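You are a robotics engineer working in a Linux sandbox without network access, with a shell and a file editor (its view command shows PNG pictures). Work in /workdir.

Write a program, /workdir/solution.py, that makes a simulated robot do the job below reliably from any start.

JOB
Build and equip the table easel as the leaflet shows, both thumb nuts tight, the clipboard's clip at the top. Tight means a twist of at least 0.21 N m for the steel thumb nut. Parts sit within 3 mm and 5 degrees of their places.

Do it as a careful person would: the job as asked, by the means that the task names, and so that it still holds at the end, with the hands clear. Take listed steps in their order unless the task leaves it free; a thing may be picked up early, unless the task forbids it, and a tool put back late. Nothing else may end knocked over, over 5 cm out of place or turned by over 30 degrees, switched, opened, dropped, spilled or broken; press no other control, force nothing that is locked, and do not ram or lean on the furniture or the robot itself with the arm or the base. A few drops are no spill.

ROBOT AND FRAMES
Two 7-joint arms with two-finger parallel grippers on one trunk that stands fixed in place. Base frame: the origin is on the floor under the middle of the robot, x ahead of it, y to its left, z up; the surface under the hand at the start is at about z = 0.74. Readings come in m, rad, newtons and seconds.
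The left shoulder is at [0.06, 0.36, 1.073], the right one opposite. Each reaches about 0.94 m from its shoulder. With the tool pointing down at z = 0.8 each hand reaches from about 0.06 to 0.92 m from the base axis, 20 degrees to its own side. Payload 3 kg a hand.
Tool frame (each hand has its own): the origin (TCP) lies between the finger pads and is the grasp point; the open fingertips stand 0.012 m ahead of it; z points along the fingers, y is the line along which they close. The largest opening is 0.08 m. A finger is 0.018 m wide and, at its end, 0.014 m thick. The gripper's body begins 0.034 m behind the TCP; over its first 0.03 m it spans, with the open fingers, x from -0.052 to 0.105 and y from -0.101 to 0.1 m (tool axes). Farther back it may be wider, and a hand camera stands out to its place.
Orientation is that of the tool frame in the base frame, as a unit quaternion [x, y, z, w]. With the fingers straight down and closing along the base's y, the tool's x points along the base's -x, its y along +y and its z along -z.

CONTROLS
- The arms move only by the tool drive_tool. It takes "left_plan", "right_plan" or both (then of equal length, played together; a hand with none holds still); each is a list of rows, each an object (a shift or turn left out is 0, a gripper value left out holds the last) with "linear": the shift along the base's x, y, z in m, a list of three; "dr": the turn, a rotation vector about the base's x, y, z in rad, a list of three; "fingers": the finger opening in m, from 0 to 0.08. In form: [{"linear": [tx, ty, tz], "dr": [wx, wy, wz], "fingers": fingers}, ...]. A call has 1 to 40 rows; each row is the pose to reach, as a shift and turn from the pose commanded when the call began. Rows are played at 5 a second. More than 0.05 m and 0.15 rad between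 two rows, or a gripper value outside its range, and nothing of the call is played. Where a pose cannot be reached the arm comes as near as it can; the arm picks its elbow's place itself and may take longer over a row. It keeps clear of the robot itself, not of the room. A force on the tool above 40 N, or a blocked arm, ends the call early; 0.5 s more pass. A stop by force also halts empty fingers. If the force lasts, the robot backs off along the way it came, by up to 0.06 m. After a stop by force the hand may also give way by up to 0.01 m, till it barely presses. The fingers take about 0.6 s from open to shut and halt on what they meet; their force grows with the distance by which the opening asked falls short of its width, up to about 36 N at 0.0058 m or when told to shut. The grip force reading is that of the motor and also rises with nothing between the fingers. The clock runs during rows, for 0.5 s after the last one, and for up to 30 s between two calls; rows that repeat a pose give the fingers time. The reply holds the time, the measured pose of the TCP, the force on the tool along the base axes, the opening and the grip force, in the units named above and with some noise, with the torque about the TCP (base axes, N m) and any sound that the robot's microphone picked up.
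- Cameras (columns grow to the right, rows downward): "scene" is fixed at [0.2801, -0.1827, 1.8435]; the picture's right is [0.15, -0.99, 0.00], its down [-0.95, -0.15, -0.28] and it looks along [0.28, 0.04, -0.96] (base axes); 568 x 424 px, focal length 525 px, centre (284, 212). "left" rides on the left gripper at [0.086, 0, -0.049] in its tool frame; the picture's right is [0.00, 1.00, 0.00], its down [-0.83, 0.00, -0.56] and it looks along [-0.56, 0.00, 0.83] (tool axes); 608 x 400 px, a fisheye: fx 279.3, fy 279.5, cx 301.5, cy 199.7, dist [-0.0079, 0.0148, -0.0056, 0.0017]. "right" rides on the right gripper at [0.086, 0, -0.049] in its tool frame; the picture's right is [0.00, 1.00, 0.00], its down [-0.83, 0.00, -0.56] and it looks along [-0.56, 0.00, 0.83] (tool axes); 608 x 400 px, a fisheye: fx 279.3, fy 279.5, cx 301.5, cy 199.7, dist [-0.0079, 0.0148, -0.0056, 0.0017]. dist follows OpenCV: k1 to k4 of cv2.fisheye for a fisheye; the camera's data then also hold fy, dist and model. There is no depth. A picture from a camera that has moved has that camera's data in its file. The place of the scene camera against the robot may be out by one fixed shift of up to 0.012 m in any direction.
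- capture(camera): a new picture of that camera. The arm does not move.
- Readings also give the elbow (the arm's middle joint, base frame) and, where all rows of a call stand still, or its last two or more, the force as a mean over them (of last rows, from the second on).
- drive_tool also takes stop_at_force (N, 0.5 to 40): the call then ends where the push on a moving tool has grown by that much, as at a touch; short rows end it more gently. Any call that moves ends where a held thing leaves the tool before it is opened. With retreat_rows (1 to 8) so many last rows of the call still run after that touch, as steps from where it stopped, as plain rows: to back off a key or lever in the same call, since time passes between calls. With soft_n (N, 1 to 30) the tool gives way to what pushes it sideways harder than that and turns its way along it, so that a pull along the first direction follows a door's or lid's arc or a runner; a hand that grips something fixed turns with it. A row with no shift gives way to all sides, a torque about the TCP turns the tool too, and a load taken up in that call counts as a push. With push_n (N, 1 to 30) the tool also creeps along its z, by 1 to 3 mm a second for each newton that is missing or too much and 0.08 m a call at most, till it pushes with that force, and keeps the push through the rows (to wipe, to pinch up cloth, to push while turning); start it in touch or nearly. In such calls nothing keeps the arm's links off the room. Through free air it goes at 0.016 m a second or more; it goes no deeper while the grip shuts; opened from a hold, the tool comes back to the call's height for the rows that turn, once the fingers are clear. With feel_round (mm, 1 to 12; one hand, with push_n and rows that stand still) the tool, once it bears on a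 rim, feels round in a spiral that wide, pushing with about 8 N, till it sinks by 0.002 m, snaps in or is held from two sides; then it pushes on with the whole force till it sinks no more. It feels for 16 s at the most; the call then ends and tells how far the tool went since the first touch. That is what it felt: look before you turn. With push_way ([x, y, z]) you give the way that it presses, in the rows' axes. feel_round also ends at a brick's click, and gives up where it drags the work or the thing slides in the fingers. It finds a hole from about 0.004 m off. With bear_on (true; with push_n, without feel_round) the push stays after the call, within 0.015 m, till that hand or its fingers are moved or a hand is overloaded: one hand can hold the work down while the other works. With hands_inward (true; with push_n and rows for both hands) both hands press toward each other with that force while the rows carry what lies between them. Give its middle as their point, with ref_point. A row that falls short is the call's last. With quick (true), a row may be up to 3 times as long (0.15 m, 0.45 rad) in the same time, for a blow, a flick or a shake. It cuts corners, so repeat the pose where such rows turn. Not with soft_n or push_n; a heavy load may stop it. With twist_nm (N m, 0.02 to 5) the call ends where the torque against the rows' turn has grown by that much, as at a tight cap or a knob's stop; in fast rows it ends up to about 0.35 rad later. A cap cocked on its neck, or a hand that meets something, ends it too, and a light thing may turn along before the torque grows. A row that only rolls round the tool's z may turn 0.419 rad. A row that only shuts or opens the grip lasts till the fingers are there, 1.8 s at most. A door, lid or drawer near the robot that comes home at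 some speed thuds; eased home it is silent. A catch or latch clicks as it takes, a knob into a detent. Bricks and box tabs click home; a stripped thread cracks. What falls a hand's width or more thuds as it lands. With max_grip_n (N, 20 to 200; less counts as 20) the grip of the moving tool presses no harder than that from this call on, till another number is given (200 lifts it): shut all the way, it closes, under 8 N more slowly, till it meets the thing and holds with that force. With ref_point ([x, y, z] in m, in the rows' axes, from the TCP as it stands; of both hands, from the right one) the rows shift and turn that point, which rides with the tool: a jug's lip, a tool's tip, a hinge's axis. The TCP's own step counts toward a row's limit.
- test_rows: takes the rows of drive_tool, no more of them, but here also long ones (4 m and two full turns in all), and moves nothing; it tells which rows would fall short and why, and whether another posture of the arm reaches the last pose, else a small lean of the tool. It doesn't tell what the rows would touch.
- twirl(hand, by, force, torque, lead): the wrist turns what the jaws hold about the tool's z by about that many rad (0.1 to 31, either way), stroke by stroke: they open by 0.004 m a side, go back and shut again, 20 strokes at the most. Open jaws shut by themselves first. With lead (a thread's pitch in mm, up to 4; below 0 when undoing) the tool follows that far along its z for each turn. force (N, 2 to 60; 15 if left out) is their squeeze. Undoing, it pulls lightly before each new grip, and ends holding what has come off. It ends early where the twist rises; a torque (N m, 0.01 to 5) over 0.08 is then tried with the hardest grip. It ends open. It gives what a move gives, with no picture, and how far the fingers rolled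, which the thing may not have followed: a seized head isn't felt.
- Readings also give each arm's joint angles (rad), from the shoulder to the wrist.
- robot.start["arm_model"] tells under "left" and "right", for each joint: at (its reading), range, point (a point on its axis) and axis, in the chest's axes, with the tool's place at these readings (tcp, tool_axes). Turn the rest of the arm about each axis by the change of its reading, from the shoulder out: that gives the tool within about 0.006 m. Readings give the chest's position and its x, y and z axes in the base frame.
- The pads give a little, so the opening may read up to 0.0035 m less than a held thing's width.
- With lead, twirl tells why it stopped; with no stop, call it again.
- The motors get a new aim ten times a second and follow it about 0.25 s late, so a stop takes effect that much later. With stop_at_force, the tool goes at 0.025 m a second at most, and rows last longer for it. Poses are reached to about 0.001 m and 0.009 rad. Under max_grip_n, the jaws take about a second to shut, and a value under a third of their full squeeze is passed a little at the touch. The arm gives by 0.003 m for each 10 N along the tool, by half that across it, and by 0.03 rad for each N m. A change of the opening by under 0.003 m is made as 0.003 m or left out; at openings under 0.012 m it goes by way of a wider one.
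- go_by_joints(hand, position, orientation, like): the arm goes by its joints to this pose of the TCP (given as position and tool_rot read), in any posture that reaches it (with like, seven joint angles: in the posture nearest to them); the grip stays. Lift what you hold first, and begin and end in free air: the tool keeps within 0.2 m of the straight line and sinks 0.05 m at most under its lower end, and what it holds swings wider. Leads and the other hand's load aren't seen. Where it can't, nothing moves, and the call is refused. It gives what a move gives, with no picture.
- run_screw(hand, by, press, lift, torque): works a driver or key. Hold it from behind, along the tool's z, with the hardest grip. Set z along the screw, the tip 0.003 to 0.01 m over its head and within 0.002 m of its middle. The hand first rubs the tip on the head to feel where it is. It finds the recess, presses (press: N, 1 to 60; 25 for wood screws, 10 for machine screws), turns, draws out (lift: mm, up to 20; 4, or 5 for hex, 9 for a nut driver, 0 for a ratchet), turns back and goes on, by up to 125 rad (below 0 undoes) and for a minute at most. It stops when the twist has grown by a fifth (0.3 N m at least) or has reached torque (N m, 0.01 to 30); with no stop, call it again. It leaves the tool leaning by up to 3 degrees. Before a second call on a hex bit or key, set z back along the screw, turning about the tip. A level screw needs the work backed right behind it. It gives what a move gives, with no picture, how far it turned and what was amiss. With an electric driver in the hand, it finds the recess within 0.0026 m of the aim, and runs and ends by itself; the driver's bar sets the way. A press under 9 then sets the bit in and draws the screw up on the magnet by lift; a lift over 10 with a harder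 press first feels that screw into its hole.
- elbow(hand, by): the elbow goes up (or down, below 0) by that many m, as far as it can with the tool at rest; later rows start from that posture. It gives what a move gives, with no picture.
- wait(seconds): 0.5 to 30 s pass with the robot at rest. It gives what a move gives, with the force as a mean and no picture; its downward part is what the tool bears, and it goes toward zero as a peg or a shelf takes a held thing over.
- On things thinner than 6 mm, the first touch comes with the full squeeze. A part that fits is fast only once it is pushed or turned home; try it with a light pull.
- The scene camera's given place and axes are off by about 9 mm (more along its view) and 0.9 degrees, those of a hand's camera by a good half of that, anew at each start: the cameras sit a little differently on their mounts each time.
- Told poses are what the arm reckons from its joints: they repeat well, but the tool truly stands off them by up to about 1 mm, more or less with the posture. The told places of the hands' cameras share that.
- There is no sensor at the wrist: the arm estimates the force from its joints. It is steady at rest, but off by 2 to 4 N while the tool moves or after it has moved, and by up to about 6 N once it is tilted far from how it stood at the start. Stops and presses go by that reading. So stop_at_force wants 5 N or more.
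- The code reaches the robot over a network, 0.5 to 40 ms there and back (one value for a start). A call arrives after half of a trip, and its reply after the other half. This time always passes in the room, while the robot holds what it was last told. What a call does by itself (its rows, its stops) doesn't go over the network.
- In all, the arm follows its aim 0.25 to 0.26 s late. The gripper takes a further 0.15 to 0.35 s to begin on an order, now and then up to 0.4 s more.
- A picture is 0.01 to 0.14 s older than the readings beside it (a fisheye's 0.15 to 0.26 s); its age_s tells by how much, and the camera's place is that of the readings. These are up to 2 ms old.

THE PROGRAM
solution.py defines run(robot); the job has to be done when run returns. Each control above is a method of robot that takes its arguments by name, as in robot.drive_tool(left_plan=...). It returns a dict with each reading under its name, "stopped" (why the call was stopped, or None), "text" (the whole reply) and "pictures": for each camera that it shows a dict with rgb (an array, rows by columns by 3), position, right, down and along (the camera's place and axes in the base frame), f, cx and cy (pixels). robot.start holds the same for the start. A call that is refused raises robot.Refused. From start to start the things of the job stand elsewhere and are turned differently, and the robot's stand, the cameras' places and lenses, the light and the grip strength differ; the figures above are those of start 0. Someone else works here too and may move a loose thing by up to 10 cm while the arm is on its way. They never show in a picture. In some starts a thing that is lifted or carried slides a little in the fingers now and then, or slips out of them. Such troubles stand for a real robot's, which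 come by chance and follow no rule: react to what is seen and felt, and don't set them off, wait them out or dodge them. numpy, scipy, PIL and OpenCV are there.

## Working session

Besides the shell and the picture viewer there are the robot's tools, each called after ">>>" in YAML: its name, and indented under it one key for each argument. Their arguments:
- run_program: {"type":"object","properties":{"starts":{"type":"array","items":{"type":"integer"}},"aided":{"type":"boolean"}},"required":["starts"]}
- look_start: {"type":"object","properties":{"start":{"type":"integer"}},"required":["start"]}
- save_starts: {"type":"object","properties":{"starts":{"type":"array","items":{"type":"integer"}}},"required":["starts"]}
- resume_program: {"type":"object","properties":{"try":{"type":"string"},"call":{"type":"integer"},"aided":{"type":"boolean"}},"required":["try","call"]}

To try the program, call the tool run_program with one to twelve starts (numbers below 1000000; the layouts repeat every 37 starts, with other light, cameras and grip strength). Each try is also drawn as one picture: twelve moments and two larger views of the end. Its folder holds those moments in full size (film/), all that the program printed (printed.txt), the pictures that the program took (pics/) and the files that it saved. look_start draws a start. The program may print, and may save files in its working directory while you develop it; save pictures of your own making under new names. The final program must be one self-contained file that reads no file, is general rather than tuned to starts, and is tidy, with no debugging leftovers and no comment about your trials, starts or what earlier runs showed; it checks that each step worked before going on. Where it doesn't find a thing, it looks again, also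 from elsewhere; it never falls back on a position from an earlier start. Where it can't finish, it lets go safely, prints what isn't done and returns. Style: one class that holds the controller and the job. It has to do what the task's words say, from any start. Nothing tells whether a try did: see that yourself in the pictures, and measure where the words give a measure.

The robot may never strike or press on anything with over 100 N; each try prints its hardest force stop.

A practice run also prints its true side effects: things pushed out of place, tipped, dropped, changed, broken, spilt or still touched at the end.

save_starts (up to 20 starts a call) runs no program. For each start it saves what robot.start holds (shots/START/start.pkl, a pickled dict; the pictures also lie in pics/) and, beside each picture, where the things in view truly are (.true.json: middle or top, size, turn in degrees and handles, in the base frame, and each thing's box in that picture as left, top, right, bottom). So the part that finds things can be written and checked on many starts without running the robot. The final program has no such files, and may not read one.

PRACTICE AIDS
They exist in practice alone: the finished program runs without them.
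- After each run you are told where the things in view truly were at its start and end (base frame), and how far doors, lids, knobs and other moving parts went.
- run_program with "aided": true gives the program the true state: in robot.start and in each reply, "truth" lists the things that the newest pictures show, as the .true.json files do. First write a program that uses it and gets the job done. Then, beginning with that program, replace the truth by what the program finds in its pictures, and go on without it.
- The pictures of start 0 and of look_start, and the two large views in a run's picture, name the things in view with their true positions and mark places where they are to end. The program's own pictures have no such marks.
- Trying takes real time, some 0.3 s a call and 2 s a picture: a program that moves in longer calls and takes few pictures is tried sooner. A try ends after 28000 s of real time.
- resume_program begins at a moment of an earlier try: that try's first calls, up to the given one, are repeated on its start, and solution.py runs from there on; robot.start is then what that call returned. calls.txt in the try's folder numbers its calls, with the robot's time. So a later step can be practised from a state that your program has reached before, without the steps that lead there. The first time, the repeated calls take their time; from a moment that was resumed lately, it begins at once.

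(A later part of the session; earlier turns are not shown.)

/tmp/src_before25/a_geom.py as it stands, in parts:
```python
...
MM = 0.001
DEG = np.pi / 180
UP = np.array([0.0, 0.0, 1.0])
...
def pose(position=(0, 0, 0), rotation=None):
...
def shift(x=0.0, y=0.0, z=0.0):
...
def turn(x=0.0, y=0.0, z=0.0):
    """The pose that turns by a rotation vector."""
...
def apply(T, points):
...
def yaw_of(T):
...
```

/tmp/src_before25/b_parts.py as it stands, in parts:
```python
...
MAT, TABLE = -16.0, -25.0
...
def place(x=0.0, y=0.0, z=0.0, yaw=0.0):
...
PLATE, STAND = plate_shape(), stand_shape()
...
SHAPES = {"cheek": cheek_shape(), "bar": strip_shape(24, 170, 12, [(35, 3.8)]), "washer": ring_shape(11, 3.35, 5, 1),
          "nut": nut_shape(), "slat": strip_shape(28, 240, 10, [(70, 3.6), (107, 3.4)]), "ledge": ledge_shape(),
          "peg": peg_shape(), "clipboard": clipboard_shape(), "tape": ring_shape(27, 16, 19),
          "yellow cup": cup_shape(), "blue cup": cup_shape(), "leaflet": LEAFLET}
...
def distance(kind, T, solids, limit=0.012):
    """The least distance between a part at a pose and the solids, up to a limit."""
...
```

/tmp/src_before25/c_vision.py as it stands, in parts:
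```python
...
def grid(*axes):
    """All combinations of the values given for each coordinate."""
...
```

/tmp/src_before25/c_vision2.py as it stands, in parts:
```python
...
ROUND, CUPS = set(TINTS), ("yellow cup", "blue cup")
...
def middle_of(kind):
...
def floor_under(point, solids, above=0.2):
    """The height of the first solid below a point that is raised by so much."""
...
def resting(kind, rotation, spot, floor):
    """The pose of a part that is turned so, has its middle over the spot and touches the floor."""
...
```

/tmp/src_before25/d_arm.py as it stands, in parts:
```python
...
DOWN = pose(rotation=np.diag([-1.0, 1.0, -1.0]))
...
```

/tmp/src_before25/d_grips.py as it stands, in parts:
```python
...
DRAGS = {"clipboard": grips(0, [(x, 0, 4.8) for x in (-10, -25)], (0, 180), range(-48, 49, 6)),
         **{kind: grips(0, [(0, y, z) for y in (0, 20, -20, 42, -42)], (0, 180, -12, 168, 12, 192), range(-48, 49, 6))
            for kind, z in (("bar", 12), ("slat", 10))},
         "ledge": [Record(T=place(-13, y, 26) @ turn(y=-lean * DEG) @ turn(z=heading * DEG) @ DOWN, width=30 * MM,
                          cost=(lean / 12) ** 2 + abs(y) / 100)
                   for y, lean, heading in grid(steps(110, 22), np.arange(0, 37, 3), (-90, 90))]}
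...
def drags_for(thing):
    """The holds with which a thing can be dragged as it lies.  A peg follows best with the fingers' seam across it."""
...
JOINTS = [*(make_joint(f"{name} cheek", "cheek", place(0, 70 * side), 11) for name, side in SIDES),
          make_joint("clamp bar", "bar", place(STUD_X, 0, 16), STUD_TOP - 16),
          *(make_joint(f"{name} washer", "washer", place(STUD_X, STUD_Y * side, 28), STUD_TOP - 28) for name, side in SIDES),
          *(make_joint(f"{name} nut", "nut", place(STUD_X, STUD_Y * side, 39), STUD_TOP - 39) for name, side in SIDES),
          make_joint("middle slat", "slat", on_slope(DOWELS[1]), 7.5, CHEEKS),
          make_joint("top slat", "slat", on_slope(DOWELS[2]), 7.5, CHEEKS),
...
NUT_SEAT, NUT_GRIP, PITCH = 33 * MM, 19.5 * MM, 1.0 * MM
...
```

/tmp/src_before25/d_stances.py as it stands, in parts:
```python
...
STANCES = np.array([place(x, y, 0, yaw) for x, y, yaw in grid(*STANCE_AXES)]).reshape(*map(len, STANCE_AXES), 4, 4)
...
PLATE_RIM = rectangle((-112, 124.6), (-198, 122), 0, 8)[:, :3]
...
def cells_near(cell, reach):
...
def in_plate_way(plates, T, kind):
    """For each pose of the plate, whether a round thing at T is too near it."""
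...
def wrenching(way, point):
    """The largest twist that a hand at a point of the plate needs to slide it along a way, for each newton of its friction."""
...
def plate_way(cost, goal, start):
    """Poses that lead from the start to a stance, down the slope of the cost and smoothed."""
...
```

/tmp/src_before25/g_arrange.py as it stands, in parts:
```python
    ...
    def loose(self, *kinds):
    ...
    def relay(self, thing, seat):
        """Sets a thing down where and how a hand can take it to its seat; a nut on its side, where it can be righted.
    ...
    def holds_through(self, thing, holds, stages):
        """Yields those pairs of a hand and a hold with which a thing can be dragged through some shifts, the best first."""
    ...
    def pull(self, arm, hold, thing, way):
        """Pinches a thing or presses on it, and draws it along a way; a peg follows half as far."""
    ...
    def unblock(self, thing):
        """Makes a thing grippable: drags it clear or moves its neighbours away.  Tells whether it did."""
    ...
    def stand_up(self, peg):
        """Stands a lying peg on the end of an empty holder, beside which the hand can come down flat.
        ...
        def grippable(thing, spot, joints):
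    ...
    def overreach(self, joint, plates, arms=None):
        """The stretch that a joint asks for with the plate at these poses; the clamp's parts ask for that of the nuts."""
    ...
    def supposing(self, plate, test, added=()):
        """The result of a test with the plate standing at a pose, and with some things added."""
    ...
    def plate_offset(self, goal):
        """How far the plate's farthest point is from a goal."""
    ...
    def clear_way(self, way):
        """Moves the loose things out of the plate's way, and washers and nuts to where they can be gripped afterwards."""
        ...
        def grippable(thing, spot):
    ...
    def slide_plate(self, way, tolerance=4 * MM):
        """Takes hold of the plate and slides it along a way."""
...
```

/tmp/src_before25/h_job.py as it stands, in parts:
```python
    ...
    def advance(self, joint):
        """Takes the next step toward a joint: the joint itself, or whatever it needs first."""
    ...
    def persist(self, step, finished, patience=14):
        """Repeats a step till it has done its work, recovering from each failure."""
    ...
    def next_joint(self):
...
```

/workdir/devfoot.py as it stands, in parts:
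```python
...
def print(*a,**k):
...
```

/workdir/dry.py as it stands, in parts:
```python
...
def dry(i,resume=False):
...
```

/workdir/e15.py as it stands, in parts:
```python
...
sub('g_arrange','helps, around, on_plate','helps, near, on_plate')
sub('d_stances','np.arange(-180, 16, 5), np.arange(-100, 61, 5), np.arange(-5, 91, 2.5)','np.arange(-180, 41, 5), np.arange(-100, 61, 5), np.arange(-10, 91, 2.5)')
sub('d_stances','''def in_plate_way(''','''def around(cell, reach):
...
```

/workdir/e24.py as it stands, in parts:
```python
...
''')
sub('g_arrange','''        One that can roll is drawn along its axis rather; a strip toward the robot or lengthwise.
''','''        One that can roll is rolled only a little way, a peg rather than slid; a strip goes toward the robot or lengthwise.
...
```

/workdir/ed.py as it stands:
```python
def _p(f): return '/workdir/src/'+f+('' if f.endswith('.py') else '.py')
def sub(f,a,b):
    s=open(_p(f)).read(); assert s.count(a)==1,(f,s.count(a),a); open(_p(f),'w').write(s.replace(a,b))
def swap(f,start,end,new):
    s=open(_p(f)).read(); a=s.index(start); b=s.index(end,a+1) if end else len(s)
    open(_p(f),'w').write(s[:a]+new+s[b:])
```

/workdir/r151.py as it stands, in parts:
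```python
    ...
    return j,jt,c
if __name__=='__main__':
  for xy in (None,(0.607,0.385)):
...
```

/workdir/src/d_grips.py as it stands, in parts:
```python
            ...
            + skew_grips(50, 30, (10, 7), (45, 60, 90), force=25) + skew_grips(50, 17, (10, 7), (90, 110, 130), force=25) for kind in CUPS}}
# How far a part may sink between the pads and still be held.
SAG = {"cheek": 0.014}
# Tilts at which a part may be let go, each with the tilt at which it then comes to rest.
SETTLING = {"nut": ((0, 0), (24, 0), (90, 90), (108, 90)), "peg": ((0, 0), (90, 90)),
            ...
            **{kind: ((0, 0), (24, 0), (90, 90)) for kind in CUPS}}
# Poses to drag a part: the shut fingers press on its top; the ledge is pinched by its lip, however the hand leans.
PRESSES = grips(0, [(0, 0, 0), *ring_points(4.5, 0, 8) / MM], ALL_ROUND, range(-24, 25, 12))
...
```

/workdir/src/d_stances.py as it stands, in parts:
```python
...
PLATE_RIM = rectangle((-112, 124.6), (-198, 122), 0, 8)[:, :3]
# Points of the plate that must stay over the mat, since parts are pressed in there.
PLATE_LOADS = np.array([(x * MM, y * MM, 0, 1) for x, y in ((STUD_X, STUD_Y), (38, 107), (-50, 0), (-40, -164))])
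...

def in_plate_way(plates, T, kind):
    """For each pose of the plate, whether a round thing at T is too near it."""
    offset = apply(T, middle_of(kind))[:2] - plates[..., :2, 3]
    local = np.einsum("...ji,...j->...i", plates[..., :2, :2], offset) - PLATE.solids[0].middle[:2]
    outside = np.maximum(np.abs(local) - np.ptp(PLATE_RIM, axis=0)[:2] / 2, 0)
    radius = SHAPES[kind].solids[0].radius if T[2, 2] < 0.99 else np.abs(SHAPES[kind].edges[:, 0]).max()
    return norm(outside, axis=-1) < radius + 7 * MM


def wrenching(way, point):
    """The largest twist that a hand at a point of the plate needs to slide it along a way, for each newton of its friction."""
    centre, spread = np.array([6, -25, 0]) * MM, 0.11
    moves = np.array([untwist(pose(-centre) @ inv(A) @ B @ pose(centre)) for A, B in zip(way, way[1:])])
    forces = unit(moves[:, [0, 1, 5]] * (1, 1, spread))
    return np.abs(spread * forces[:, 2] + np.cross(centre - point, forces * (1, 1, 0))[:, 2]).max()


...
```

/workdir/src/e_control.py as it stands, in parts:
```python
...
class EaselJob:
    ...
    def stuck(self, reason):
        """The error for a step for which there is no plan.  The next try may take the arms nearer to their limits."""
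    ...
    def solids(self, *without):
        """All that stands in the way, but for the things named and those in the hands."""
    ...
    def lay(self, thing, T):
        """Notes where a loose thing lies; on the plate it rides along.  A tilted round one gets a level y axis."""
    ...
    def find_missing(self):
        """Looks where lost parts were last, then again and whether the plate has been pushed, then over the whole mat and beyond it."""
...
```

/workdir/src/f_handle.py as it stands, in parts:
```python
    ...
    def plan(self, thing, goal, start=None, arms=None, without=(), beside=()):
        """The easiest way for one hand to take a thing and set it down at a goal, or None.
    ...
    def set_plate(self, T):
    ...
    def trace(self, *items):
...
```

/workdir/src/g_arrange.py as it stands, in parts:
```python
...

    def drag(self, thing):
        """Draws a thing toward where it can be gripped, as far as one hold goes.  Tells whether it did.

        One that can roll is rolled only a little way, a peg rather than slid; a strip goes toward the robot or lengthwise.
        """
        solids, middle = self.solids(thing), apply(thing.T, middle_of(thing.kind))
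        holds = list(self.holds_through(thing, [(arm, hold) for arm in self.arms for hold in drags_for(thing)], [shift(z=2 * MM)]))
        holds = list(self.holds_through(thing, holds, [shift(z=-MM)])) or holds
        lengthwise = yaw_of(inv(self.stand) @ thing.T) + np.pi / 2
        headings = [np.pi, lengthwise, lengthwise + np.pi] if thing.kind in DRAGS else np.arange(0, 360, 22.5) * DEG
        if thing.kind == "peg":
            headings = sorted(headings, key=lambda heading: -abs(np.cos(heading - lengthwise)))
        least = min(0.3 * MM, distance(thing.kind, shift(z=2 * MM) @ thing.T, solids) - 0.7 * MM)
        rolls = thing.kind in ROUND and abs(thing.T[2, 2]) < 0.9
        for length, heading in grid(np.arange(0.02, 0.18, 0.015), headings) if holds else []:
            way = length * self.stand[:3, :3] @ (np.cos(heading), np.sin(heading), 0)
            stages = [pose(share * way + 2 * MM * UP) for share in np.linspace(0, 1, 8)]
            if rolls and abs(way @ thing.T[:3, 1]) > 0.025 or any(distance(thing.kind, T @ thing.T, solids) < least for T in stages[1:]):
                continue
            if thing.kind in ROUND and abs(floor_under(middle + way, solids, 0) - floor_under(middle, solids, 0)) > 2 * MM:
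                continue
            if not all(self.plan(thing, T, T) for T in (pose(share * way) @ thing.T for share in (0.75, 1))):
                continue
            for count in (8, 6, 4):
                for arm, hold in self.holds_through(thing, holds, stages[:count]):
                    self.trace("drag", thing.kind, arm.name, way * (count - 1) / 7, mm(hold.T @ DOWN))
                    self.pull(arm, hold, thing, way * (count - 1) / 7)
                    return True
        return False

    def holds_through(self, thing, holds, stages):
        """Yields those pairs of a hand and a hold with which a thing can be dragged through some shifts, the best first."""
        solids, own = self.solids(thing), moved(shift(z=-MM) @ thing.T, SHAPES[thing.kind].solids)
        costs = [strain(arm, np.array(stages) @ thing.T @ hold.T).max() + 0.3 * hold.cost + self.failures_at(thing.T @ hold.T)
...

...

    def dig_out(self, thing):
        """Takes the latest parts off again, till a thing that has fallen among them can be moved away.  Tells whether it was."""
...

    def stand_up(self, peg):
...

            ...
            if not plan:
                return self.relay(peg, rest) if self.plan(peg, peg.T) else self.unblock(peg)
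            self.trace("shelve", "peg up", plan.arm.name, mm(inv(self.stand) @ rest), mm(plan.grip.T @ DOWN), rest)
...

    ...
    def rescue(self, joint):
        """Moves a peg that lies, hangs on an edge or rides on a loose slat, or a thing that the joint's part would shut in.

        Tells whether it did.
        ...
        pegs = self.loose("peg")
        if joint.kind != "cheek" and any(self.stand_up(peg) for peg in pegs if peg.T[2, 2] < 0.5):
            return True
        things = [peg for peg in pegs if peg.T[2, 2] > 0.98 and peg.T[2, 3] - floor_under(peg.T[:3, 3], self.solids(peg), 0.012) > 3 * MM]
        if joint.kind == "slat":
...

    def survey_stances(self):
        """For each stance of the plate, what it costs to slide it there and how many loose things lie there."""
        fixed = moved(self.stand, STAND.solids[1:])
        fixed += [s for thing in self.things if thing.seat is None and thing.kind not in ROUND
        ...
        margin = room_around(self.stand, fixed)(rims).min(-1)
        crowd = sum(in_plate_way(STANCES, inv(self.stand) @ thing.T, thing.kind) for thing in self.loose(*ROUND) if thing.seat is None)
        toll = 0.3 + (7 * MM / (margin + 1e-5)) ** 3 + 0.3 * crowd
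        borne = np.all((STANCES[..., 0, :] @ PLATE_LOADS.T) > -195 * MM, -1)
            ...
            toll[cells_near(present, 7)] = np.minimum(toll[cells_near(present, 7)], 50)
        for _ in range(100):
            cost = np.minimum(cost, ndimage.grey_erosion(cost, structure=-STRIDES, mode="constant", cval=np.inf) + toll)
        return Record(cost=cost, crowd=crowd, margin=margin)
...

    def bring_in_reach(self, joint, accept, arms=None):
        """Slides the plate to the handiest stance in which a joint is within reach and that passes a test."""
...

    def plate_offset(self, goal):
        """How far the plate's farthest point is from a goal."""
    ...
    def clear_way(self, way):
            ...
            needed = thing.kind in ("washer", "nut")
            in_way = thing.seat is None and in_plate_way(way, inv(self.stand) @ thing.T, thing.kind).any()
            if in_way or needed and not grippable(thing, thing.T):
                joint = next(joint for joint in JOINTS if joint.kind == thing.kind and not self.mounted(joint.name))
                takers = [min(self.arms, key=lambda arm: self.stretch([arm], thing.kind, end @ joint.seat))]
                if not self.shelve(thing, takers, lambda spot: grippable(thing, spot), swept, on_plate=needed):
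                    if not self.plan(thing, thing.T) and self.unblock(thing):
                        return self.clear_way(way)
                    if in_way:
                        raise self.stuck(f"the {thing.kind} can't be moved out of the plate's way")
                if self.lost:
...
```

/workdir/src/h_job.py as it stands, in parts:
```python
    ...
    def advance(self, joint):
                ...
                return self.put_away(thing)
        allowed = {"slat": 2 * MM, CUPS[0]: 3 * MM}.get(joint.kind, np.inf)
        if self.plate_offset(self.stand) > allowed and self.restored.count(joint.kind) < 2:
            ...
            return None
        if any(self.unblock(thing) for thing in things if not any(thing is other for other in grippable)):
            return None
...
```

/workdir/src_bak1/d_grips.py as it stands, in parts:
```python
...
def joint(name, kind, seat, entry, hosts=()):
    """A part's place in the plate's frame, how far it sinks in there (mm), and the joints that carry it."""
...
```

View /workdir/v/m1.png

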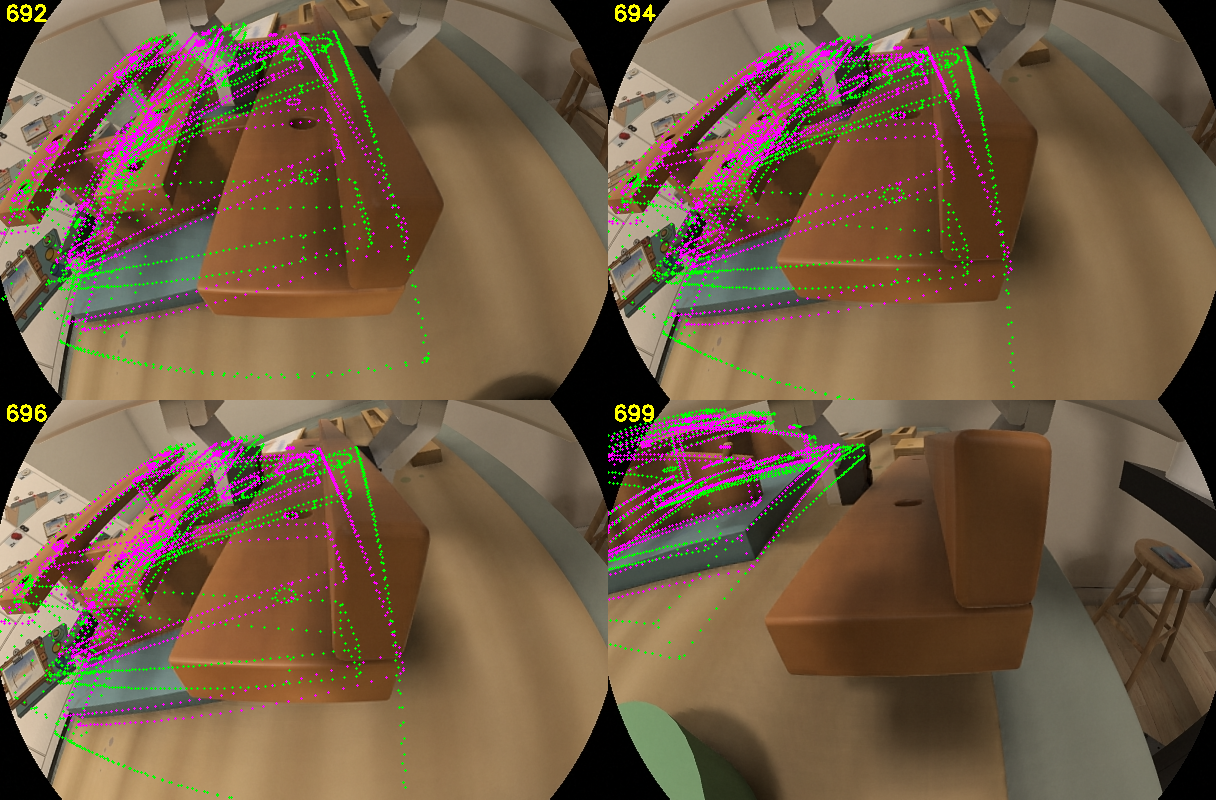

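```bash
cd /workdir && sed -n 80,90p src/b_parts.py; grep -n "def room_around" -A14 src/*.py; grep -n "def distance" -A8 src/*.py; grep -n "def resting" -A8 src/*.py; grep -n "def floor_under" -A10 src/*.py; cat > sc.py <<'EOF'
from st import *
def upto(j,n):
    for jt in JOINTS[:n]:
        t=[t for t in j.things if t.kind==jt.kind and not t.joint][0]; t.joint=jt; t.seat=jt.seat if jt.kind!='nut' else shift(*jt.seat[:2,3],NUT_SEAT)
        if jt.kind=='nut': j.tight.add(jt.name)
    j.set_plate(j.plate)
def lie(j,peg,x,y,yaw): j.lay(peg,resting('peg',turn(z=yaw*DEG)@turn(y=90*DEG),apply(j.stand,(x*MM,y*MM,0)),j.stand[2,3]+MAT*MM))
def s164(yaw=-48,x=-129,y=-161):
    j=dry(16); j.missed=[]; j.astray=[]; upto(j,2); p=j.loose('peg')
    lie(j,p[0],x,y,yaw); j.lay(p[1],j.stand@place(-128,-225,MAT+9)@resting('peg',np.eye(4),np.zeros(3),-9*MM)); return j,p
def s167(a=127,b=-70):
    j=dry(19); j.missed=[]; j.astray=[]; upto(j,10); j.restored=['slat']; j.set_plate(j.stand@place(15.6,-34.6,0,9)); p=j.loose('peg')
    lie(j,p[0],-40,-265,a); lie(j,p[1],49,-244,b); return j,p
def play(j,n,patience=6):
    t=time.time()
    try:
        while j.next_joint() and JOINTS.index(j.next_joint())<n:
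            jt=j.next_joint(); j.persist(lambda:j.advance(jt),lambda:j.next_joint() is not jt,patience-2)
        r='OK'
    except RuntimeError as e: r='FAIL '+str(e)
    print(r,round(time.time()-t),'; '.join(j.log),flush=True)
if __name__=='__main__':
    for j,p in (s164(),s167()):
        for peg in p:
            hs=list(j.holds_through(peg,[(a,h) for a in j.arms for h in drags_for(peg)],[shift(z=2*MM)]))
            print(mm(inv(j.stand)@peg.T),'plan',bool(j.plan(peg,peg.T)),'holds',len(hs),'dist',round(1000*distance('peg',shift(z=2*MM)@peg.T,j.solids(peg)),1))
    j,p=s164(); peg=p[0]; T0=peg.T
    for y in range(-200,-70,12):
        print(y,''.join('#' if j.plan(peg,*[pose((x+129)*MM*np.array([1,0,0])+(y+161)*MM*np.array([0,1,0]))@T0]*2) else '.' for x in range(-172,-120,4)),flush=True)
EOF
time python sc.py
```

```text
def peg_shape():
    head = hull(np.vstack([ring_points(6.8, 9, 16), ring_points(6.8, 24.2, 16), ring_points(4, 28, 16)]))
    return shape([head, cylinder(3, (0, 9))], [circle(4, 28, 12), circle(6.8, 24.2, 12), circle(6.8, 9, 16)],
                 [(np.eye(4), 6.8, 9, 24.2), (np.eye(4), 3, 0, 9)])


def cup_shape():
    body = hull(np.vstack([ring_points(22, 0, 16), ring_points(25, 4, 16), ring_points(25, 46, 16)]))
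    return shape([body], [circle(25, 46, 40), circle(22, 46, 40)], [(np.eye(4), 25, 5, 46)])


src/c_vision2.py:158:def room_around(frame, solids):
src/c_vision2.py-159-    """A function that tells how far points in a frame lie from the solids, as seen from above."""
src/c_vision2.py-160-    free = np.ones((1400, 1400), np.uint8)
src/c_vision2.py-161-    for s in solids:
src/c_vision2.py-162-        corners = apply(inv(frame), s.corners)[:, 1::-1] / MM + 700
src/c_vision2.py-163-        cv2.fillConvexPoly(free, cv2.convexHull(corners.round().astype(np.int32)), 0)
src/c_vision2.py-164-    gaps = cv2.distanceTransform(free, cv2.DIST_L2, 5) * MM
src/c_vision2.py-165-    return lambda points: sample(gaps, points[..., 1::-1] / MM + 700)
src/b_parts.py:119:def distance(kind, T, solids, limit=0.012):
src/b_parts.py-120-    """The least distance between a part at a pose and the solids, up to a limit."""
src/b_parts.py-121-    corners = apply(inv(T), np.vstack([s.corners for s in solids]))
src/b_parts.py-122-    return min(clearance(apply(T, SKINS[kind]), solids, limit), clearance(corners, SHAPES[kind].solids, limit))
src/c_vision2.py:70:def resting(kind, rotation, spot, floor):
src/c_vision2.py-71-    """The pose of a part that is turned so, has its middle over the spot and touches the floor."""
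src/c_vision2.py-72-    T = pose(spot) @ rotation @ pose(-middle_of(kind))
src/c_vision2.py-73-    return shift(z=floor - min(apply(T, s.corners)[:, 2].min() for s in SHAPES[kind].solids)) @ T
src/c_vision2.py-74-
src/c_vision2.py-75-
src/c_vision2.py-76-def showing(views, spot, solids):
src/c_vision2.py-77-    """The three nearest of the views that show a spot."""
src/c_vision2.py-78-    around = [s for s in solids if clearance(spot[None], [s]) > 3 * MM]
src/c_vision2.py:17:def floor_under(point, solids, above=0.2):
src/c_vision2.py-18-    """The height of the first solid below a point that is raised by so much."""
src/c_vision2.py-19-    return point[2] + above - first_hit(point + above * UP, -UP[None], solids)[0][0]
src/c_vision2.py-20-
src/c_vision2.py-21-
src/c_vision2.py-22-def compare(view, solids):
src/c_vision2.py-23-    """For every second pixel: the solid that should be seen there, its colour and whether that is strange for the solid.
src/c_vision2.py-24-
src/c_vision2.py-25-    The first solid is the mat.  Broad solids are the flat floors.
src/c_vision2.py-26-    """
src/c_vision2.py-27-    height, width = view.image.shape[:2]
[-138.4 -150.6   -9.3   98.9  -44.    98.9] plan False holds 774 dist 2.0
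[-128. -225.  -16.    0.    0.    0.] plan True holds 0 dist 2.0
[ -31.6 -276.2   -9.3  -41.4  -82.9  -41.4] plan False holds 549 dist 2.0
[  44.2 -230.8   -9.3   83.7  -58.6   83.7] plan False holds 228 dist -0.2
-200 .............
-188 .............
-176 .............
-164 .............
-152 .............
-140 .............
-128 .............
-116 .............
-104 .............
-92 #########....
-80 #########....
real	0m31.740s
user	0m31.689s
sys	0m0.043s
```

```bash
cd /workdir && cat > e27.py <<'EOF'
from ed import *
sub('d_grips', '''# How far a part may sink between the pads and still be held.
SAG = {"cheek": 0.014}
''', '''# How far a part may sink between the pads, or its end may droop, while it is carried.
SAG = {"cheek": 0.014, "bar": 0.006, "slat": 0.012, "ledge": 0.016}
''')
swap('d_stances', 'def in_plate_way(', 'def wrenching(', '''def plate_gap(plates, T, kind):
    """For each pose of the plate, how far a round thing at T lies from it."""
    offset = apply(T, middle_of(kind))[:2] - plates[..., :2, 3]
    local = np.einsum("...ji,...j->...i", plates[..., :2, :2], offset) - PLATE.solids[0].middle[:2]
    outside = np.maximum(np.abs(local) - np.ptp(PLATE_RIM, axis=0)[:2] / 2, 0)
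    radius = SHAPES[kind].solids[0].radius if T[2, 2] < 0.99 else np.abs(SHAPES[kind].edges[:, 0]).max()
    return norm(outside, axis=-1) - radius


''')
swap('g_arrange', '    def drag(self, thing):', '    def holds_through(', '''    def plan_drag(self, thing, rolling=ROLL):
        """A hand, a hold and a way that bring a thing toward where it can be gripped, as far as one hold goes; or None.

        One that can roll is rolled a little at a time and so far in all; a strip goes toward the robot or lengthwise.
        """
        solids, middle = self.solids(thing), apply(thing.T, middle_of(thing.kind))
        holds = list(self.holds_through(thing, [(arm, hold) for arm in self.arms for hold in drags_for(thing)], [shift(z=2 * MM)]))
        holds = list(self.holds_through(thing, holds, [shift(z=-MM)])) or holds
        lengthwise = yaw_of(inv(self.stand) @ thing.T) + np.pi / 2
        headings = [np.pi, lengthwise, lengthwise + np.pi] if thing.kind in DRAGS else np.arange(0, 360, 22.5) * DEG
        if thing.kind == "peg":
            headings = sorted(headings, key=lambda heading: -abs(np.cos(heading - lengthwise)))
        least = min(0.3 * MM, distance(thing.kind, shift(z=2 * MM) @ thing.T, solids) - 0.7 * MM)
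        rolls = thing.kind in ROUND and abs(thing.T[2, 2]) < 0.9

        def stages(way):
            return [pose(share * way + 2 * MM * UP) for share in np.linspace(0, 1, 8)]

        for length, heading in grid(np.arange(0.02, 0.18, 0.015), headings) if holds else []:
            way = length * self.stand[:3, :3] @ (np.cos(heading), np.sin(heading), 0)
            across = max(ROLL, rolls * abs(way @ thing.T[:3, 1]))
            if across > rolling or any(distance(thing.kind, T @ thing.T, solids) < least for T in stages(way)[1:]):
                continue
            if thing.kind in ROUND and abs(floor_under(middle + way, solids, 0) - floor_under(middle, solids, 0)) > 2 * MM:
                continue
            if not all(self.plan(thing, T, T) for T in (pose(share * way) @ thing.T for share in (0.75, 1))):
                continue
            way *= ROLL / across
            for count in (8, 6, 4):
                for arm, hold in self.holds_through(thing, holds, stages(way)[:count]):
                    return Record(arm=arm, hold=hold, way=way * (count - 1) / 7)
        return None

    def drag(self, thing, rolling=ROLL):
        """Draws a thing toward where it can be gripped.  Tells whether it did."""
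        plan = self.plan_drag(thing, rolling)
        if plan:
            self.trace("drag", thing.kind, plan.arm.name, plan.way, mm(plan.hold.T @ DOWN))
            self.pull(plan.arm, plan.hold, thing, plan.way)
        return bool(plan)

''')
sub('d_grips', '''# Poses to drag a part:''', '''# How far the fingers may roll a round part before it comes out from under them.
ROLL = 0.025
# Poses to drag a part:''')
sub('g_arrange', '''    def dig_out(self, thing):''', '''    def get_at(self, thing):
        """Works toward a grip on a thing, if need be by moving the plate or by a long roll.  Tells whether it did anything."""
        return self.unblock(thing) or self.make_room(thing) or self.drag(thing, np.inf)

    def dig_out(self, thing):''')
sub('g_arrange', '''self.relay(peg, rest) if self.plan(peg, peg.T) else self.unblock(peg)''', '''self.relay(peg, rest) if self.plan(peg, peg.T) else self.get_at(peg)''')
sub('g_arrange', '''        """Moves a peg that lies, hangs on an edge or rides on a loose slat, or a thing that the joint's part would shut in.
''', '''        """Moves a peg that hangs on an edge or rides on a loose slat, or a thing that the joint's part would shut in.
''')
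sub('g_arrange', '''        if joint.kind != "cheek" and any(self.stand_up(peg) for peg in pegs if peg.T[2, 2] < 0.5):
            return True
''', '')
sub('h_job', '''        allowed = {"slat": 2 * MM''', '''        if joint.kind != "cheek" and any(self.stand_up(peg) for peg in self.loose("peg") if peg.T[2, 2] < 0.5):
            return None
        allowed = {"slat": 2 * MM''')
sub('h_job', '''if any(self.unblock(thing) for thing in things''', '''if any(self.get_at(thing) for thing in things''')
sub('g_arrange', '''    def survey_stances(self):
        """For each stance of the plate, what it costs to slide it there and how many loose things lie there."""
''', '''    def gaps_to(self, thing, stances):
        """How far a round thing lies from the plate as it stands now, and in each of the stances."""
        return [plate_gap(plates, inv(self.stand) @ thing.T, thing.kind) for plates in (inv(self.stand) @ self.plate, stances)]

    def survey_stances(self, immovable=()):
        """For each stance of the plate, what it costs to slide it there and how many loose things lie there."""
''')
sub('g_arrange', '''        crowd = sum(in_plate_way(STANCES, inv(self.stand) @ thing.T, thing.kind) for thing in self.loose(*ROUND) if thing.seat is None)
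''', '''        crowd = sum(self.gaps_to(thing, STANCES)[1] < PLATE_BERTH for thing in self.loose(*ROUND) if thing.seat is None)
''')
sub('g_arrange', '''        for _ in range(100):
            cost = np.minimum''', '''        for now, gaps in (self.gaps_to(thing, STANCES) for thing in immovable):
            toll[gaps < min(now, PLATE_BERTH + 3 * MM)] = np.inf
        for _ in range(100):
            cost = np.minimum''')
sub('d_stances', '''# Points of the plate that must''', '''PLATE_BERTH = 7 * MM
# Points of the plate that must''')
swap('g_arrange', '    def bring_in_reach(', '    def plate_offset(', '''    def take_stance(self, drawbacks, accept, immovable=(), tries=20):
        """Slides the plate to the handiest stance that passes a test, given the drawback of each.  Tells whether it did."""
        found = self.survey_stances(immovable)
        score = drawbacks + 0.5 * found.cost + 5 * found.crowd + np.where(found.margin > 6 * MM, 0, np.inf)
        for _ in range(tries):
            best = np.unravel_index(score.argmin(), score.shape)
            if not np.isfinite(score[best]):
                break
            score[cells_near(best, 2)] = np.inf
            if self.supposing(self.stand @ STANCES[best], accept):
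                self.slide_plate(plate_way(found.cost, best, inv(self.stand) @ self.plate))
                return True
        return False

    def bring_in_reach(self, joint, accept, arms=None):
        """Slides the plate to a stance in which a joint is within reach and that passes a test."""
        drawbacks = 4 * (np.maximum(self.overreach(joint, self.stand @ STANCES, arms) - 0.68, 0) / 0.01) ** 2
        if not self.take_stance(drawbacks + 40 * norm(STANCES - np.eye(4), axis=(-1, -2)) * (joint.kind == "tape"), accept):
            raise self.stuck(f"the {joint.name} is out of reach wherever the plate stands")

    def make_room(self, thing):
        """Slides the plate away from a round thing beside it, till that can be gripped or dragged.  Tells whether it did."""
        if thing.kind not in ROUND or thing.seat is not None:
            return False
        now, gaps = self.gaps_to(thing, STANCES)
        drawbacks = np.where(np.minimum(gaps, 0.09) > now + 0.012, -1000 * np.minimum(gaps, 0.06), np.inf)
        hemmed = [other for other in self.loose(*ROUND) if other.seat is None and not self.plan(other, other.T)]
        return (self.take_stance(drawbacks, lambda: self.plan(thing, thing.T), hemmed, 8)
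                or self.take_stance(drawbacks, lambda: self.plan_drag(thing, np.inf), hemmed, 2))

''')
sub('g_arrange', '''            in_way = thing.seat is None and in_plate_way(way, inv(self.stand) @ thing.T, thing.kind).any()
            if in_way or needed and not grippable(thing, thing.T):
''', '''            now, gaps = self.gaps_to(thing, way)
            nearest = gaps.min() if thing.seat is None else np.inf
            if nearest < PLATE_BERTH or needed and not grippable(thing, thing.T):
''')
sub('g_arrange', '''                    if not self.plan(thing, thing.T) and self.unblock(thing):
                        return self.clear_way(way)
                    if in_way:
''', '''                    in_way = nearest < min(PLATE_BERTH, now - 3 * MM)
                    if (in_way or needed) and not self.plan(thing, thing.T) and self.unblock(thing):
                        return self.clear_way(way)
                    if in_way:
''')
EOF
python e27.py && grep -n "in_plate_way" src/*.py; cat > r164.py <<'EOF'
from sc import *
k=sys.argv[1]
if k=='a':
    j,p=s164(); play(j,3)
    j,p=s167(-53,110); play(j,12)
else:
    j,p=s167(); play(j,12)
    j,p=s164(132); play(j,3)
EOF
(timeout 400 python r164.py a > /tmp/a.txt 2>&1 &); timeout 400 python r164.py b > /tmp/b.txt 2>&1; sleep 5; cat /tmp/a.txt /tmp/b.txt | cut -c1-900
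```

```text
OK 62 PLATE [30.  0.  0.]; by r [-55 -70  30] 0.045; shelve peg r [  1 -89   7] tilt [ 69.  69. -69.]; shelve peg up r [-148 -425    0]; PLATE [-40. -55.   0.]; shelve peg r [-199 -248  -16]; by r [-55 -70  30] 0.045
OK 94 PLATE [10.  5.  0.]; by r [-55  70  30] 0.061; shelve peg r [-105 -454   -9] tilt [ 101.   42. -101.]; drag peg r [18.  8.]; shelve peg r [-187 -450   -9] tilt [ 69.  69. -69.]; shelve peg up r [-148 -425    0]; shelve peg up r [ -78 -425    0]
OK 44 PLATE [30.  0.  0.]; by r [-55 -70  30] 0.045; shelve peg l [-199 -236  -16]; PLATE [-40. -55.   0.]; shelve peg r [-199 -272  -16]; by r [-55 -70  30] 0.045
```

```bash
cd /workdir && sleep 45; cat /tmp/a.txt | cut -c1-1200; pgrep -fa r164; cat > mc.py <<'EOF'
from sc import *
import io,contextlib as cl
seed=int(sys.argv[1]); rng=np.random.default_rng(seed); t0=time.time()
while time.time()-t0<float(sys.argv[2]):
    lay=int(rng.integers(37)); stage=int(rng.choice([2,2,10]))
    j=dry(lay); j.missed=[]; j.astray=[]; upto(j,stage); j.restored=['slat']*2; p=j.loose('peg')[0]
    for _ in range(100):
        x,y=(rng.uniform(-200,-115),rng.uniform(-275,-110)) if rng.random()<.5 else (rng.uniform(-120,110),rng.uniform(-275,-200)); yaw=rng.uniform(-180,180)
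        lie(j,p,x,y,yaw)
        if distance('peg',shift(z=2*MM)@p.T,j.solids(p))>1.5*MM: break
    if j.plan(p,p.T): print('.',end=''); continue
    t=time.time(); n=[0]
    def step():
        j.find_missing(); n[0]+=1
        if not j.get_at(p): raise j.stuck('nothing')
    try:
        with cl.redirect_stdout(io.StringIO()): j.persist(step,lambda: j.plan(p,p.T) and not j.lost or n[0]>12,0)
        r='ok  ' if j.plan(p,p.T) else 'LOOP'
    except RuntimeError: r='FAIL'
    print(f'\n{r} lay {lay} st {stage} ({x:.0f},{y:.0f},{yaw:.0f}) {time.time()-t:.0f}s','; '.join(l for l in j.log if not l.startswith('by')),end='',flush=True)
EOF
(timeout 500 python mc.py 1 330 > /tmp/m1.txt 2>&1 &); timeout 500 python mc.py 2 330 > /tmp/m2.txt 2>&1; sleep 20; cat /tmp/m1.txt /tmp/m2.txt | cut -c1-260
```

```text
OK 62 PLATE [30.  0.  0.]; by r [-55 -70  30] 0.045; shelve peg r [  1 -89   7] tilt [ 69.  69. -69.]; shelve peg up r [-148 -425    0]; PLATE [-40. -55.   0.]; shelve peg r [-199 -248  -16]; by r [-55 -70  30] 0.045
OK 106 PLATE [10.  5.  0.]; by r [-55  70  30] 0.061; drag peg r [ 0. 20.]; shelve peg r [-115 -450   -9] tilt [ 69.  69. -69.]; shelve peg r [ -57 -454   -9] tilt [ 101.   42. -101.]; shelve peg up r [-148 -425    0]; shelve peg r [-187 -450   -9] tilt [ 69.  69. -69.]; shelve peg up r [ -78 -425    0]
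......
ok   lay 35 st 10 (-129,-265,117) 7s drag peg r [ 0. 35.]
ok   lay 17 st 2 (-200,-232,-28) 14s drag peg r [ -8. -18.]
ok   lay 22 st 2 (-33,-221,55) 11s drag peg r [ 14. -14.]..
ok   lay 11 st 2 (-135,-160,-134) 61s PLATE [30.  0.  0.]; drag washer l [ -0. -20.]; drag peg l [ 14. -14.]
ok   lay 4 st 2 (-143,-200,31) 14s drag peg r [ 14. -14.].
ok   lay 5 st 2 (103,-217,105) 8s drag peg r [-18.  -8.]
ok   lay 25 st 10 (91,-223,0) 8s drag peg r [-32. -13.]; drag peg r [-18.  -8.]
ok   lay 20 st 2 (-182,-253,2) 7s drag peg r [-14.  14.]
ok   lay 10 st 10 (-135,-188,-126) 8s drag peg r [  8. -18.]...
ok   lay 32 st 2 (-123,-272,-71) 20s drag peg r [13. 32.]; drag peg r [14. 14.]
ok   lay 16 st 10 (-37,-218,-170) 17s drag peg r [ -0. -20.]; drag peg r [ -0. -20.]
ok   lay 4 st 2 (-31,-216,38) 21s drag peg r [ 14. -14.]; drag peg r [ 14. -14.].
ok   lay 34 st 2 (-189,-267,-117) 6s drag peg r [-18.   8.]
ok   lay 27 st 2 (34,-212,158) 19s drag peg r [ -8. -18.]; drag peg r [-14. -14.]
ok   lay 32 st 2 (-178,-227,-145) 13s drag peg r [-20.   0.]
ok   lay 29 st 10 (-84,-246,-173) 9s drag peg r [ 0. 20.].
ok   lay 32 st 2 (-194,-116,52) 15s drag peg l [25. 25.]
ok   lay 35 st 10 (-151,-116,-15) 25s drag peg l [-35.  35.]; drag peg l [ 8. 18.]
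ok   lay 35 st 10 (-116,-275,-48) 17s drag peg r [ 0. 35.]; drag peg r [14. 14.]
ok   lay 17 st 2 (-151,-142,-84) 43s drag peg l [ 0. 50.]; drag peg l [ 8. 18.]; drag peg l [-18.   8.].
ok   lay 32 st 10 (58,-251,153) 13s drag peg r [-25.  25.]; drag peg r [-14.  14.]
ok   lay 8 st 2 (-124,-174,119) 20s PLATE [30.  0.  0.]; drag washer l [-3. -8.].
ok   lay 9 st 2 (-140,-200,143) 13s drag peg r [ 8. 18.]
ok   lay 11 st 10 (-183,-247,-115) 16s drag peg r [-18.   8.].
ok   lay 7 st 2 (-68,-223,20) 11s drag peg r [  8. -18.].
ok   lay 28 st 2 (79,-215,-161) 6s drag peg r [  8. -18.]
ok   lay 28 st 10 (62,-245,171) 9s drag peg r [-14.  14.].
ok   lay 18 st 2 (-123,-164,-106) 18s drag peg r [ -0. -50.]; drag peg r [ -0. -20.]; drag peg r [ -0. -20.]
ok   lay 15 st 2 (-130,-256,168) 86s PLATE [ 0.  5. -5.]; PLATE [  0.  10. -10.]; PLATE [-70.  -10.   42.5]; shelve washer l [-183  128  -16]; shelve nut r [-72  10   0]; drag peg r [ 0. 26.]; drag peg r [ 0. 20.]
ok   lay 5 st 10 (-146,-216,71) 13s drag peg r [18. -8.]
ok   lay 23 st 2 (101,-222,86) 118s PLATE [-30.  20.   5.]; drag washer l [-8. 18.]; PLATE [-85. -15.  30.]; shelve washer r [-104   22    0]; shelve nut r [-122  -12    0]; shelve nut r [-115  -96    0]; PLATE [-85.  -5.  35.]; PLATE [-95.   5.  35.]; drag pe
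ok   lay 33 st 2 (-170,-244,-9) 17s drag peg r [-18.  -8.]; drag peg r [-18.  -8.]
```

```bash
cd /workdir && cat > e28.py <<'EOF'
from ed import *
sub('g_arrange', '''        return self.unblock(thing) or self.make_room(thing) or self.drag(thing, np.inf)
''', '''        return (self.unblock(thing) or self.make_room(thing, lambda: self.plan(thing, thing.T), 8)
                or self.drag(thing, np.inf) or self.make_room(thing, lambda: self.plan_drag(thing, np.inf), 3))
''')
sub('g_arrange', '''    def make_room(self, thing):
        """Slides the plate away from a round thing beside it, till that can be gripped or dragged.  Tells whether it did."""
''', '''    def make_room(self, thing, accept, tries):
        """Slides the plate away from a round thing beside it, to a stance that passes a test.  Tells whether it did."""
''')
sub('g_arrange', '''        return (self.take_stance(drawbacks, lambda: self.plan(thing, thing.T), hemmed, 8)
                or self.take_stance(drawbacks, lambda: self.plan_drag(thing, np.inf), hemmed, 2))
''', '''        return self.take_stance(drawbacks, accept, hemmed, tries)
''')
EOF
python e28.py && python build.py && python lint.py; awk 'length>140{print FILENAME": "FNR": "length}' solution.py; cp solution.py cand_v5.py; (timeout 560 python dry.py 25 > /tmp/d25.txt 2>&1 &) ; (timeout 560 python dry.py 4 > /tmp/d4.txt 2>&1 &)
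```

```text
2450 lines
unused top ['run']
unused methods []
unknown self. set()
unused put_away {'spot'}
```

>>> run_program:
  starts: [164,167]

```text
start 164: the program ran to its end; ended at 1963 s after 824 calls; force stops 1, the hardest at 40 N; side effects: none; picture: runs/044_start164/film.png
truly, at the start (base frame, m): black clamp bar middle [0.645, 0.2, 0.765], turned -90.0 degrees; lipped easel ledge middle [0.83, 0.2, 0.773], turned -90.0 degrees; easel cheek middle [0.64, -0.435, 0.802], turned -180.0 degrees; easel slat middle [0.705, 0.2, 0.764], turned -90.0 degrees; red stop peg middle [0.628, -0.299, 0.763], turned 135.0 degrees; nylon washer middle [0.555, 0.03, 0.751], turned -90.0 degrees; blue water cup middle [0.566, 0.349, 0.769], turned -52.0 degrees; easel cheek middle [0.57, -0.435, 0.802], turned -180.0 degrees; easel slat middle [0.766, 0.2, 0.764], turned -90.0 degrees; red stop peg middle [0.584, -0.247, 0.756], turned -91.0 degrees; nylon washer middle [0.555, -0.025, 0.751], turned -90.0 degrees; yellow water cup middle [0.565, 0.202, 0.772], turned -90.0 degrees; green low-tack tape middle [0.572, 0.1, 0.758], turned -43.0 degrees; sketch clipboard middle [0.77, -0.435, 0.771], turned -90.0 degrees; steel thumb nut middle [0.539, -0.085, 0.757], turned 159.0 degrees; steel thumb nut middle [0.504, -0.132, 0.751], turned -18.0 degrees
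truly, at the end (base frame, m): black clamp bar middle [0.828, -0.078, 0.787], turned -90.0 degrees; lipped easel ledge middle [0.635, -0.077, 0.809], turned -91.0 degrees; easel cheek middle [0.737, -0.008, 0.801], turned -90.0 degrees; easel slat middle [0.699, -0.077, 0.823], turned -91.0 degrees; red stop peg middle [0.758, 0.03, 0.855], turned 133.0 degrees; blue water cup middle [0.647, -0.241, 0.776], turned -68.0 degrees; easel cheek middle [0.735, -0.147, 0.801], turned -90.0 degrees; easel slat middle [0.761, -0.077, 0.845], turned -91.0 degrees; red stop peg middle [0.756, -0.184, 0.855], turned 29.0 degrees; nylon washer middle [0.828, -0.114, 0.795], turned -62.0 degrees; yellow water cup middle [0.723, -0.242, 0.776], turned -1.0 degrees; green low-tack tape middle [0.806, -0.242, 0.774], turned -43.0 degrees; sketch clipboard middle [0.692, -0.077, 0.838], turned -91.0 degrees; steel thumb nut middle [0.829, -0.043, 0.805], turned 90.0 degrees; steel thumb nut middle [0.828, -0.113, 0.805], turned -54.0 degrees; yellow painting smock middle [0.939, 0.482, 0.772], its own corners (two of the hem, then the upper outer ends) [[0.934, 0.561, 0.741], [0.944, 0.489, 0.741], [0.841, 0.433, 0.741], [1.016, 0.537, 0.741]], the middle of its top edge [0.917, 0.399, 0.745], 20% lying open
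trouble: the peg wasn't caught
trouble: the bar slipped out of the fingers
trouble: the bar slipped out of the fingers
trouble: the nut isn't where it was
The easel is built and equipped.

start 167: the program ran to its end; ended at 2034 s after 977 calls; force stops 0; side effects: none; picture: runs/044_start167/film.png
truly, at the start (base frame, m): black clamp bar middle [0.695, 0.15, 0.765], turned -90.0 degrees; lipped easel ledge middle [0.88, 0.15, 0.773], turned -90.0 degrees; easel cheek middle [0.69, -0.485, 0.802], turned -180.0 degrees; easel slat middle [0.755, 0.15, 0.764], turned -90.0 degrees; red stop peg middle [0.724, -0.378, 0.763], turned 82.0 degrees; nylon washer middle [0.602, -0.139, 0.751], turned 140.0 degrees; blue water cup middle [0.673, 0.297, 0.769], turned 9.0 degrees; easel cheek middle [0.62, -0.485, 0.802], turned -180.0 degrees; easel slat middle [0.816, 0.15, 0.764], turned -90.0 degrees; red stop peg middle [0.821, -0.348, 0.763], turned 68.0 degrees; nylon washer middle [0.731, 0.061, 0.751], turned 94.0 degrees; yellow water cup middle [0.597, 0.141, 0.772], turned 58.0 degrees; green low-tack tape middle [0.633, 0.052, 0.758], turned 132.0 degrees; sketch clipboard middle [0.82, -0.485, 0.771], turned -90.0 degrees; steel thumb nut middle [0.615, -0.079, 0.757], turned 83.0 degrees; steel thumb nut middle [0.618, -0.205, 0.757], turned -59.0 degrees
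truly, at the end (base frame, m): black clamp bar middle [0.878, -0.128, 0.787], turned -90.0 degrees; lipped easel ledge middle [0.685, -0.128, 0.809], turned -90.0 degrees; easel cheek middle [0.785, -0.058, 0.802], turned -90.0 degrees; easel slat middle [0.748, -0.128, 0.823], turned -90.0 degrees; red stop peg middle [0.806, -0.02, 0.855], turned 83.0 degrees; nylon washer middle [0.878, -0.093, 0.795], turned 157.0 degrees; blue water cup middle [0.697, -0.291, 0.776], turned -79.0 degrees; easel cheek middle [0.785, -0.197, 0.801], turned -90.0 degrees; easel slat middle [0.81, -0.127, 0.845], turned -90.0 degrees; red stop peg middle [0.806, -0.234, 0.855], turned 40.0 degrees; yellow water cup middle [0.773, -0.292, 0.776], turned -65.0 degrees; green low-tack tape middle [0.855, -0.292, 0.774], turned 42.0 degrees; sketch clipboard middle [0.741, -0.128, 0.838], turned -90.0 degrees; steel thumb nut middle [0.878, -0.163, 0.806], turned 105.0 degrees; steel thumb nut middle [0.878, -0.093, 0.806], turned -129.0 degrees; yellow painting smock middle [0.989, 0.432, 0.772], its own corners (two of the hem, then the upper outer ends) [[0.984, 0.511, 0.741], [0.994, 0.439, 0.741], [0.891, 0.383, 0.741], [1.066, 0.487, 0.741]], the middle of its top edge [0.967, 0.349, 0.745], 20% lying open
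trouble: the washer slid in the fingers
trouble: the washer slid in the fingers
trouble: the slat isn't where it was
trouble: the washer isn't where it was
trouble: the nut wasn't caught
trouble: the nut slipped out of the fingers
trouble: the nut slipped out of the fingers
trouble: the yellow cup slipped out of the fingers
trouble: the yellow cup slipped out of the fingers
The easel is built and equipped.
```

```bash
cd /workdir; cat /tmp/d25.txt /tmp/d4.txt | cut -c1-500; cmp solution.py cand_v5.py && cp cand_v5.py final_v5.py && rm -rf src_bak16 && cp -r src src_bak16; pgrep -fa "dry.py|mc.py"
```

```text
25 [ 825. -127.]
The easel is built and equipped.
   t=1251 cpu=229 PLATE [-120.  -10.   60.]; shelve washer l [-195  224  -16]; shelve washer r [-85  21   0]; shelve tape l [-143  204  -16]; shelve nut r [-94 -24   0]; shelve nut r [ -94 -108    0]; by r [10 70 57] 0.062; PLATE [0. 0. 0.]; by r [10 70 57] 0.065; drag slat l [-35.   0.]; shelve slat l [-192   45  -16]; drag ledge l [-47.   0.]; drag ledge l [-50.   0.]; drag clipboard r [-35.   0.]; shelve clipboard r [-120 -355    0]; PLATE [-35.  -55.   -2.5]; by r [ -40 -164    5] 0.066; PLA
4 [575. -77.]
The easel is built and equipped.
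   t=934 cpu=233 
```

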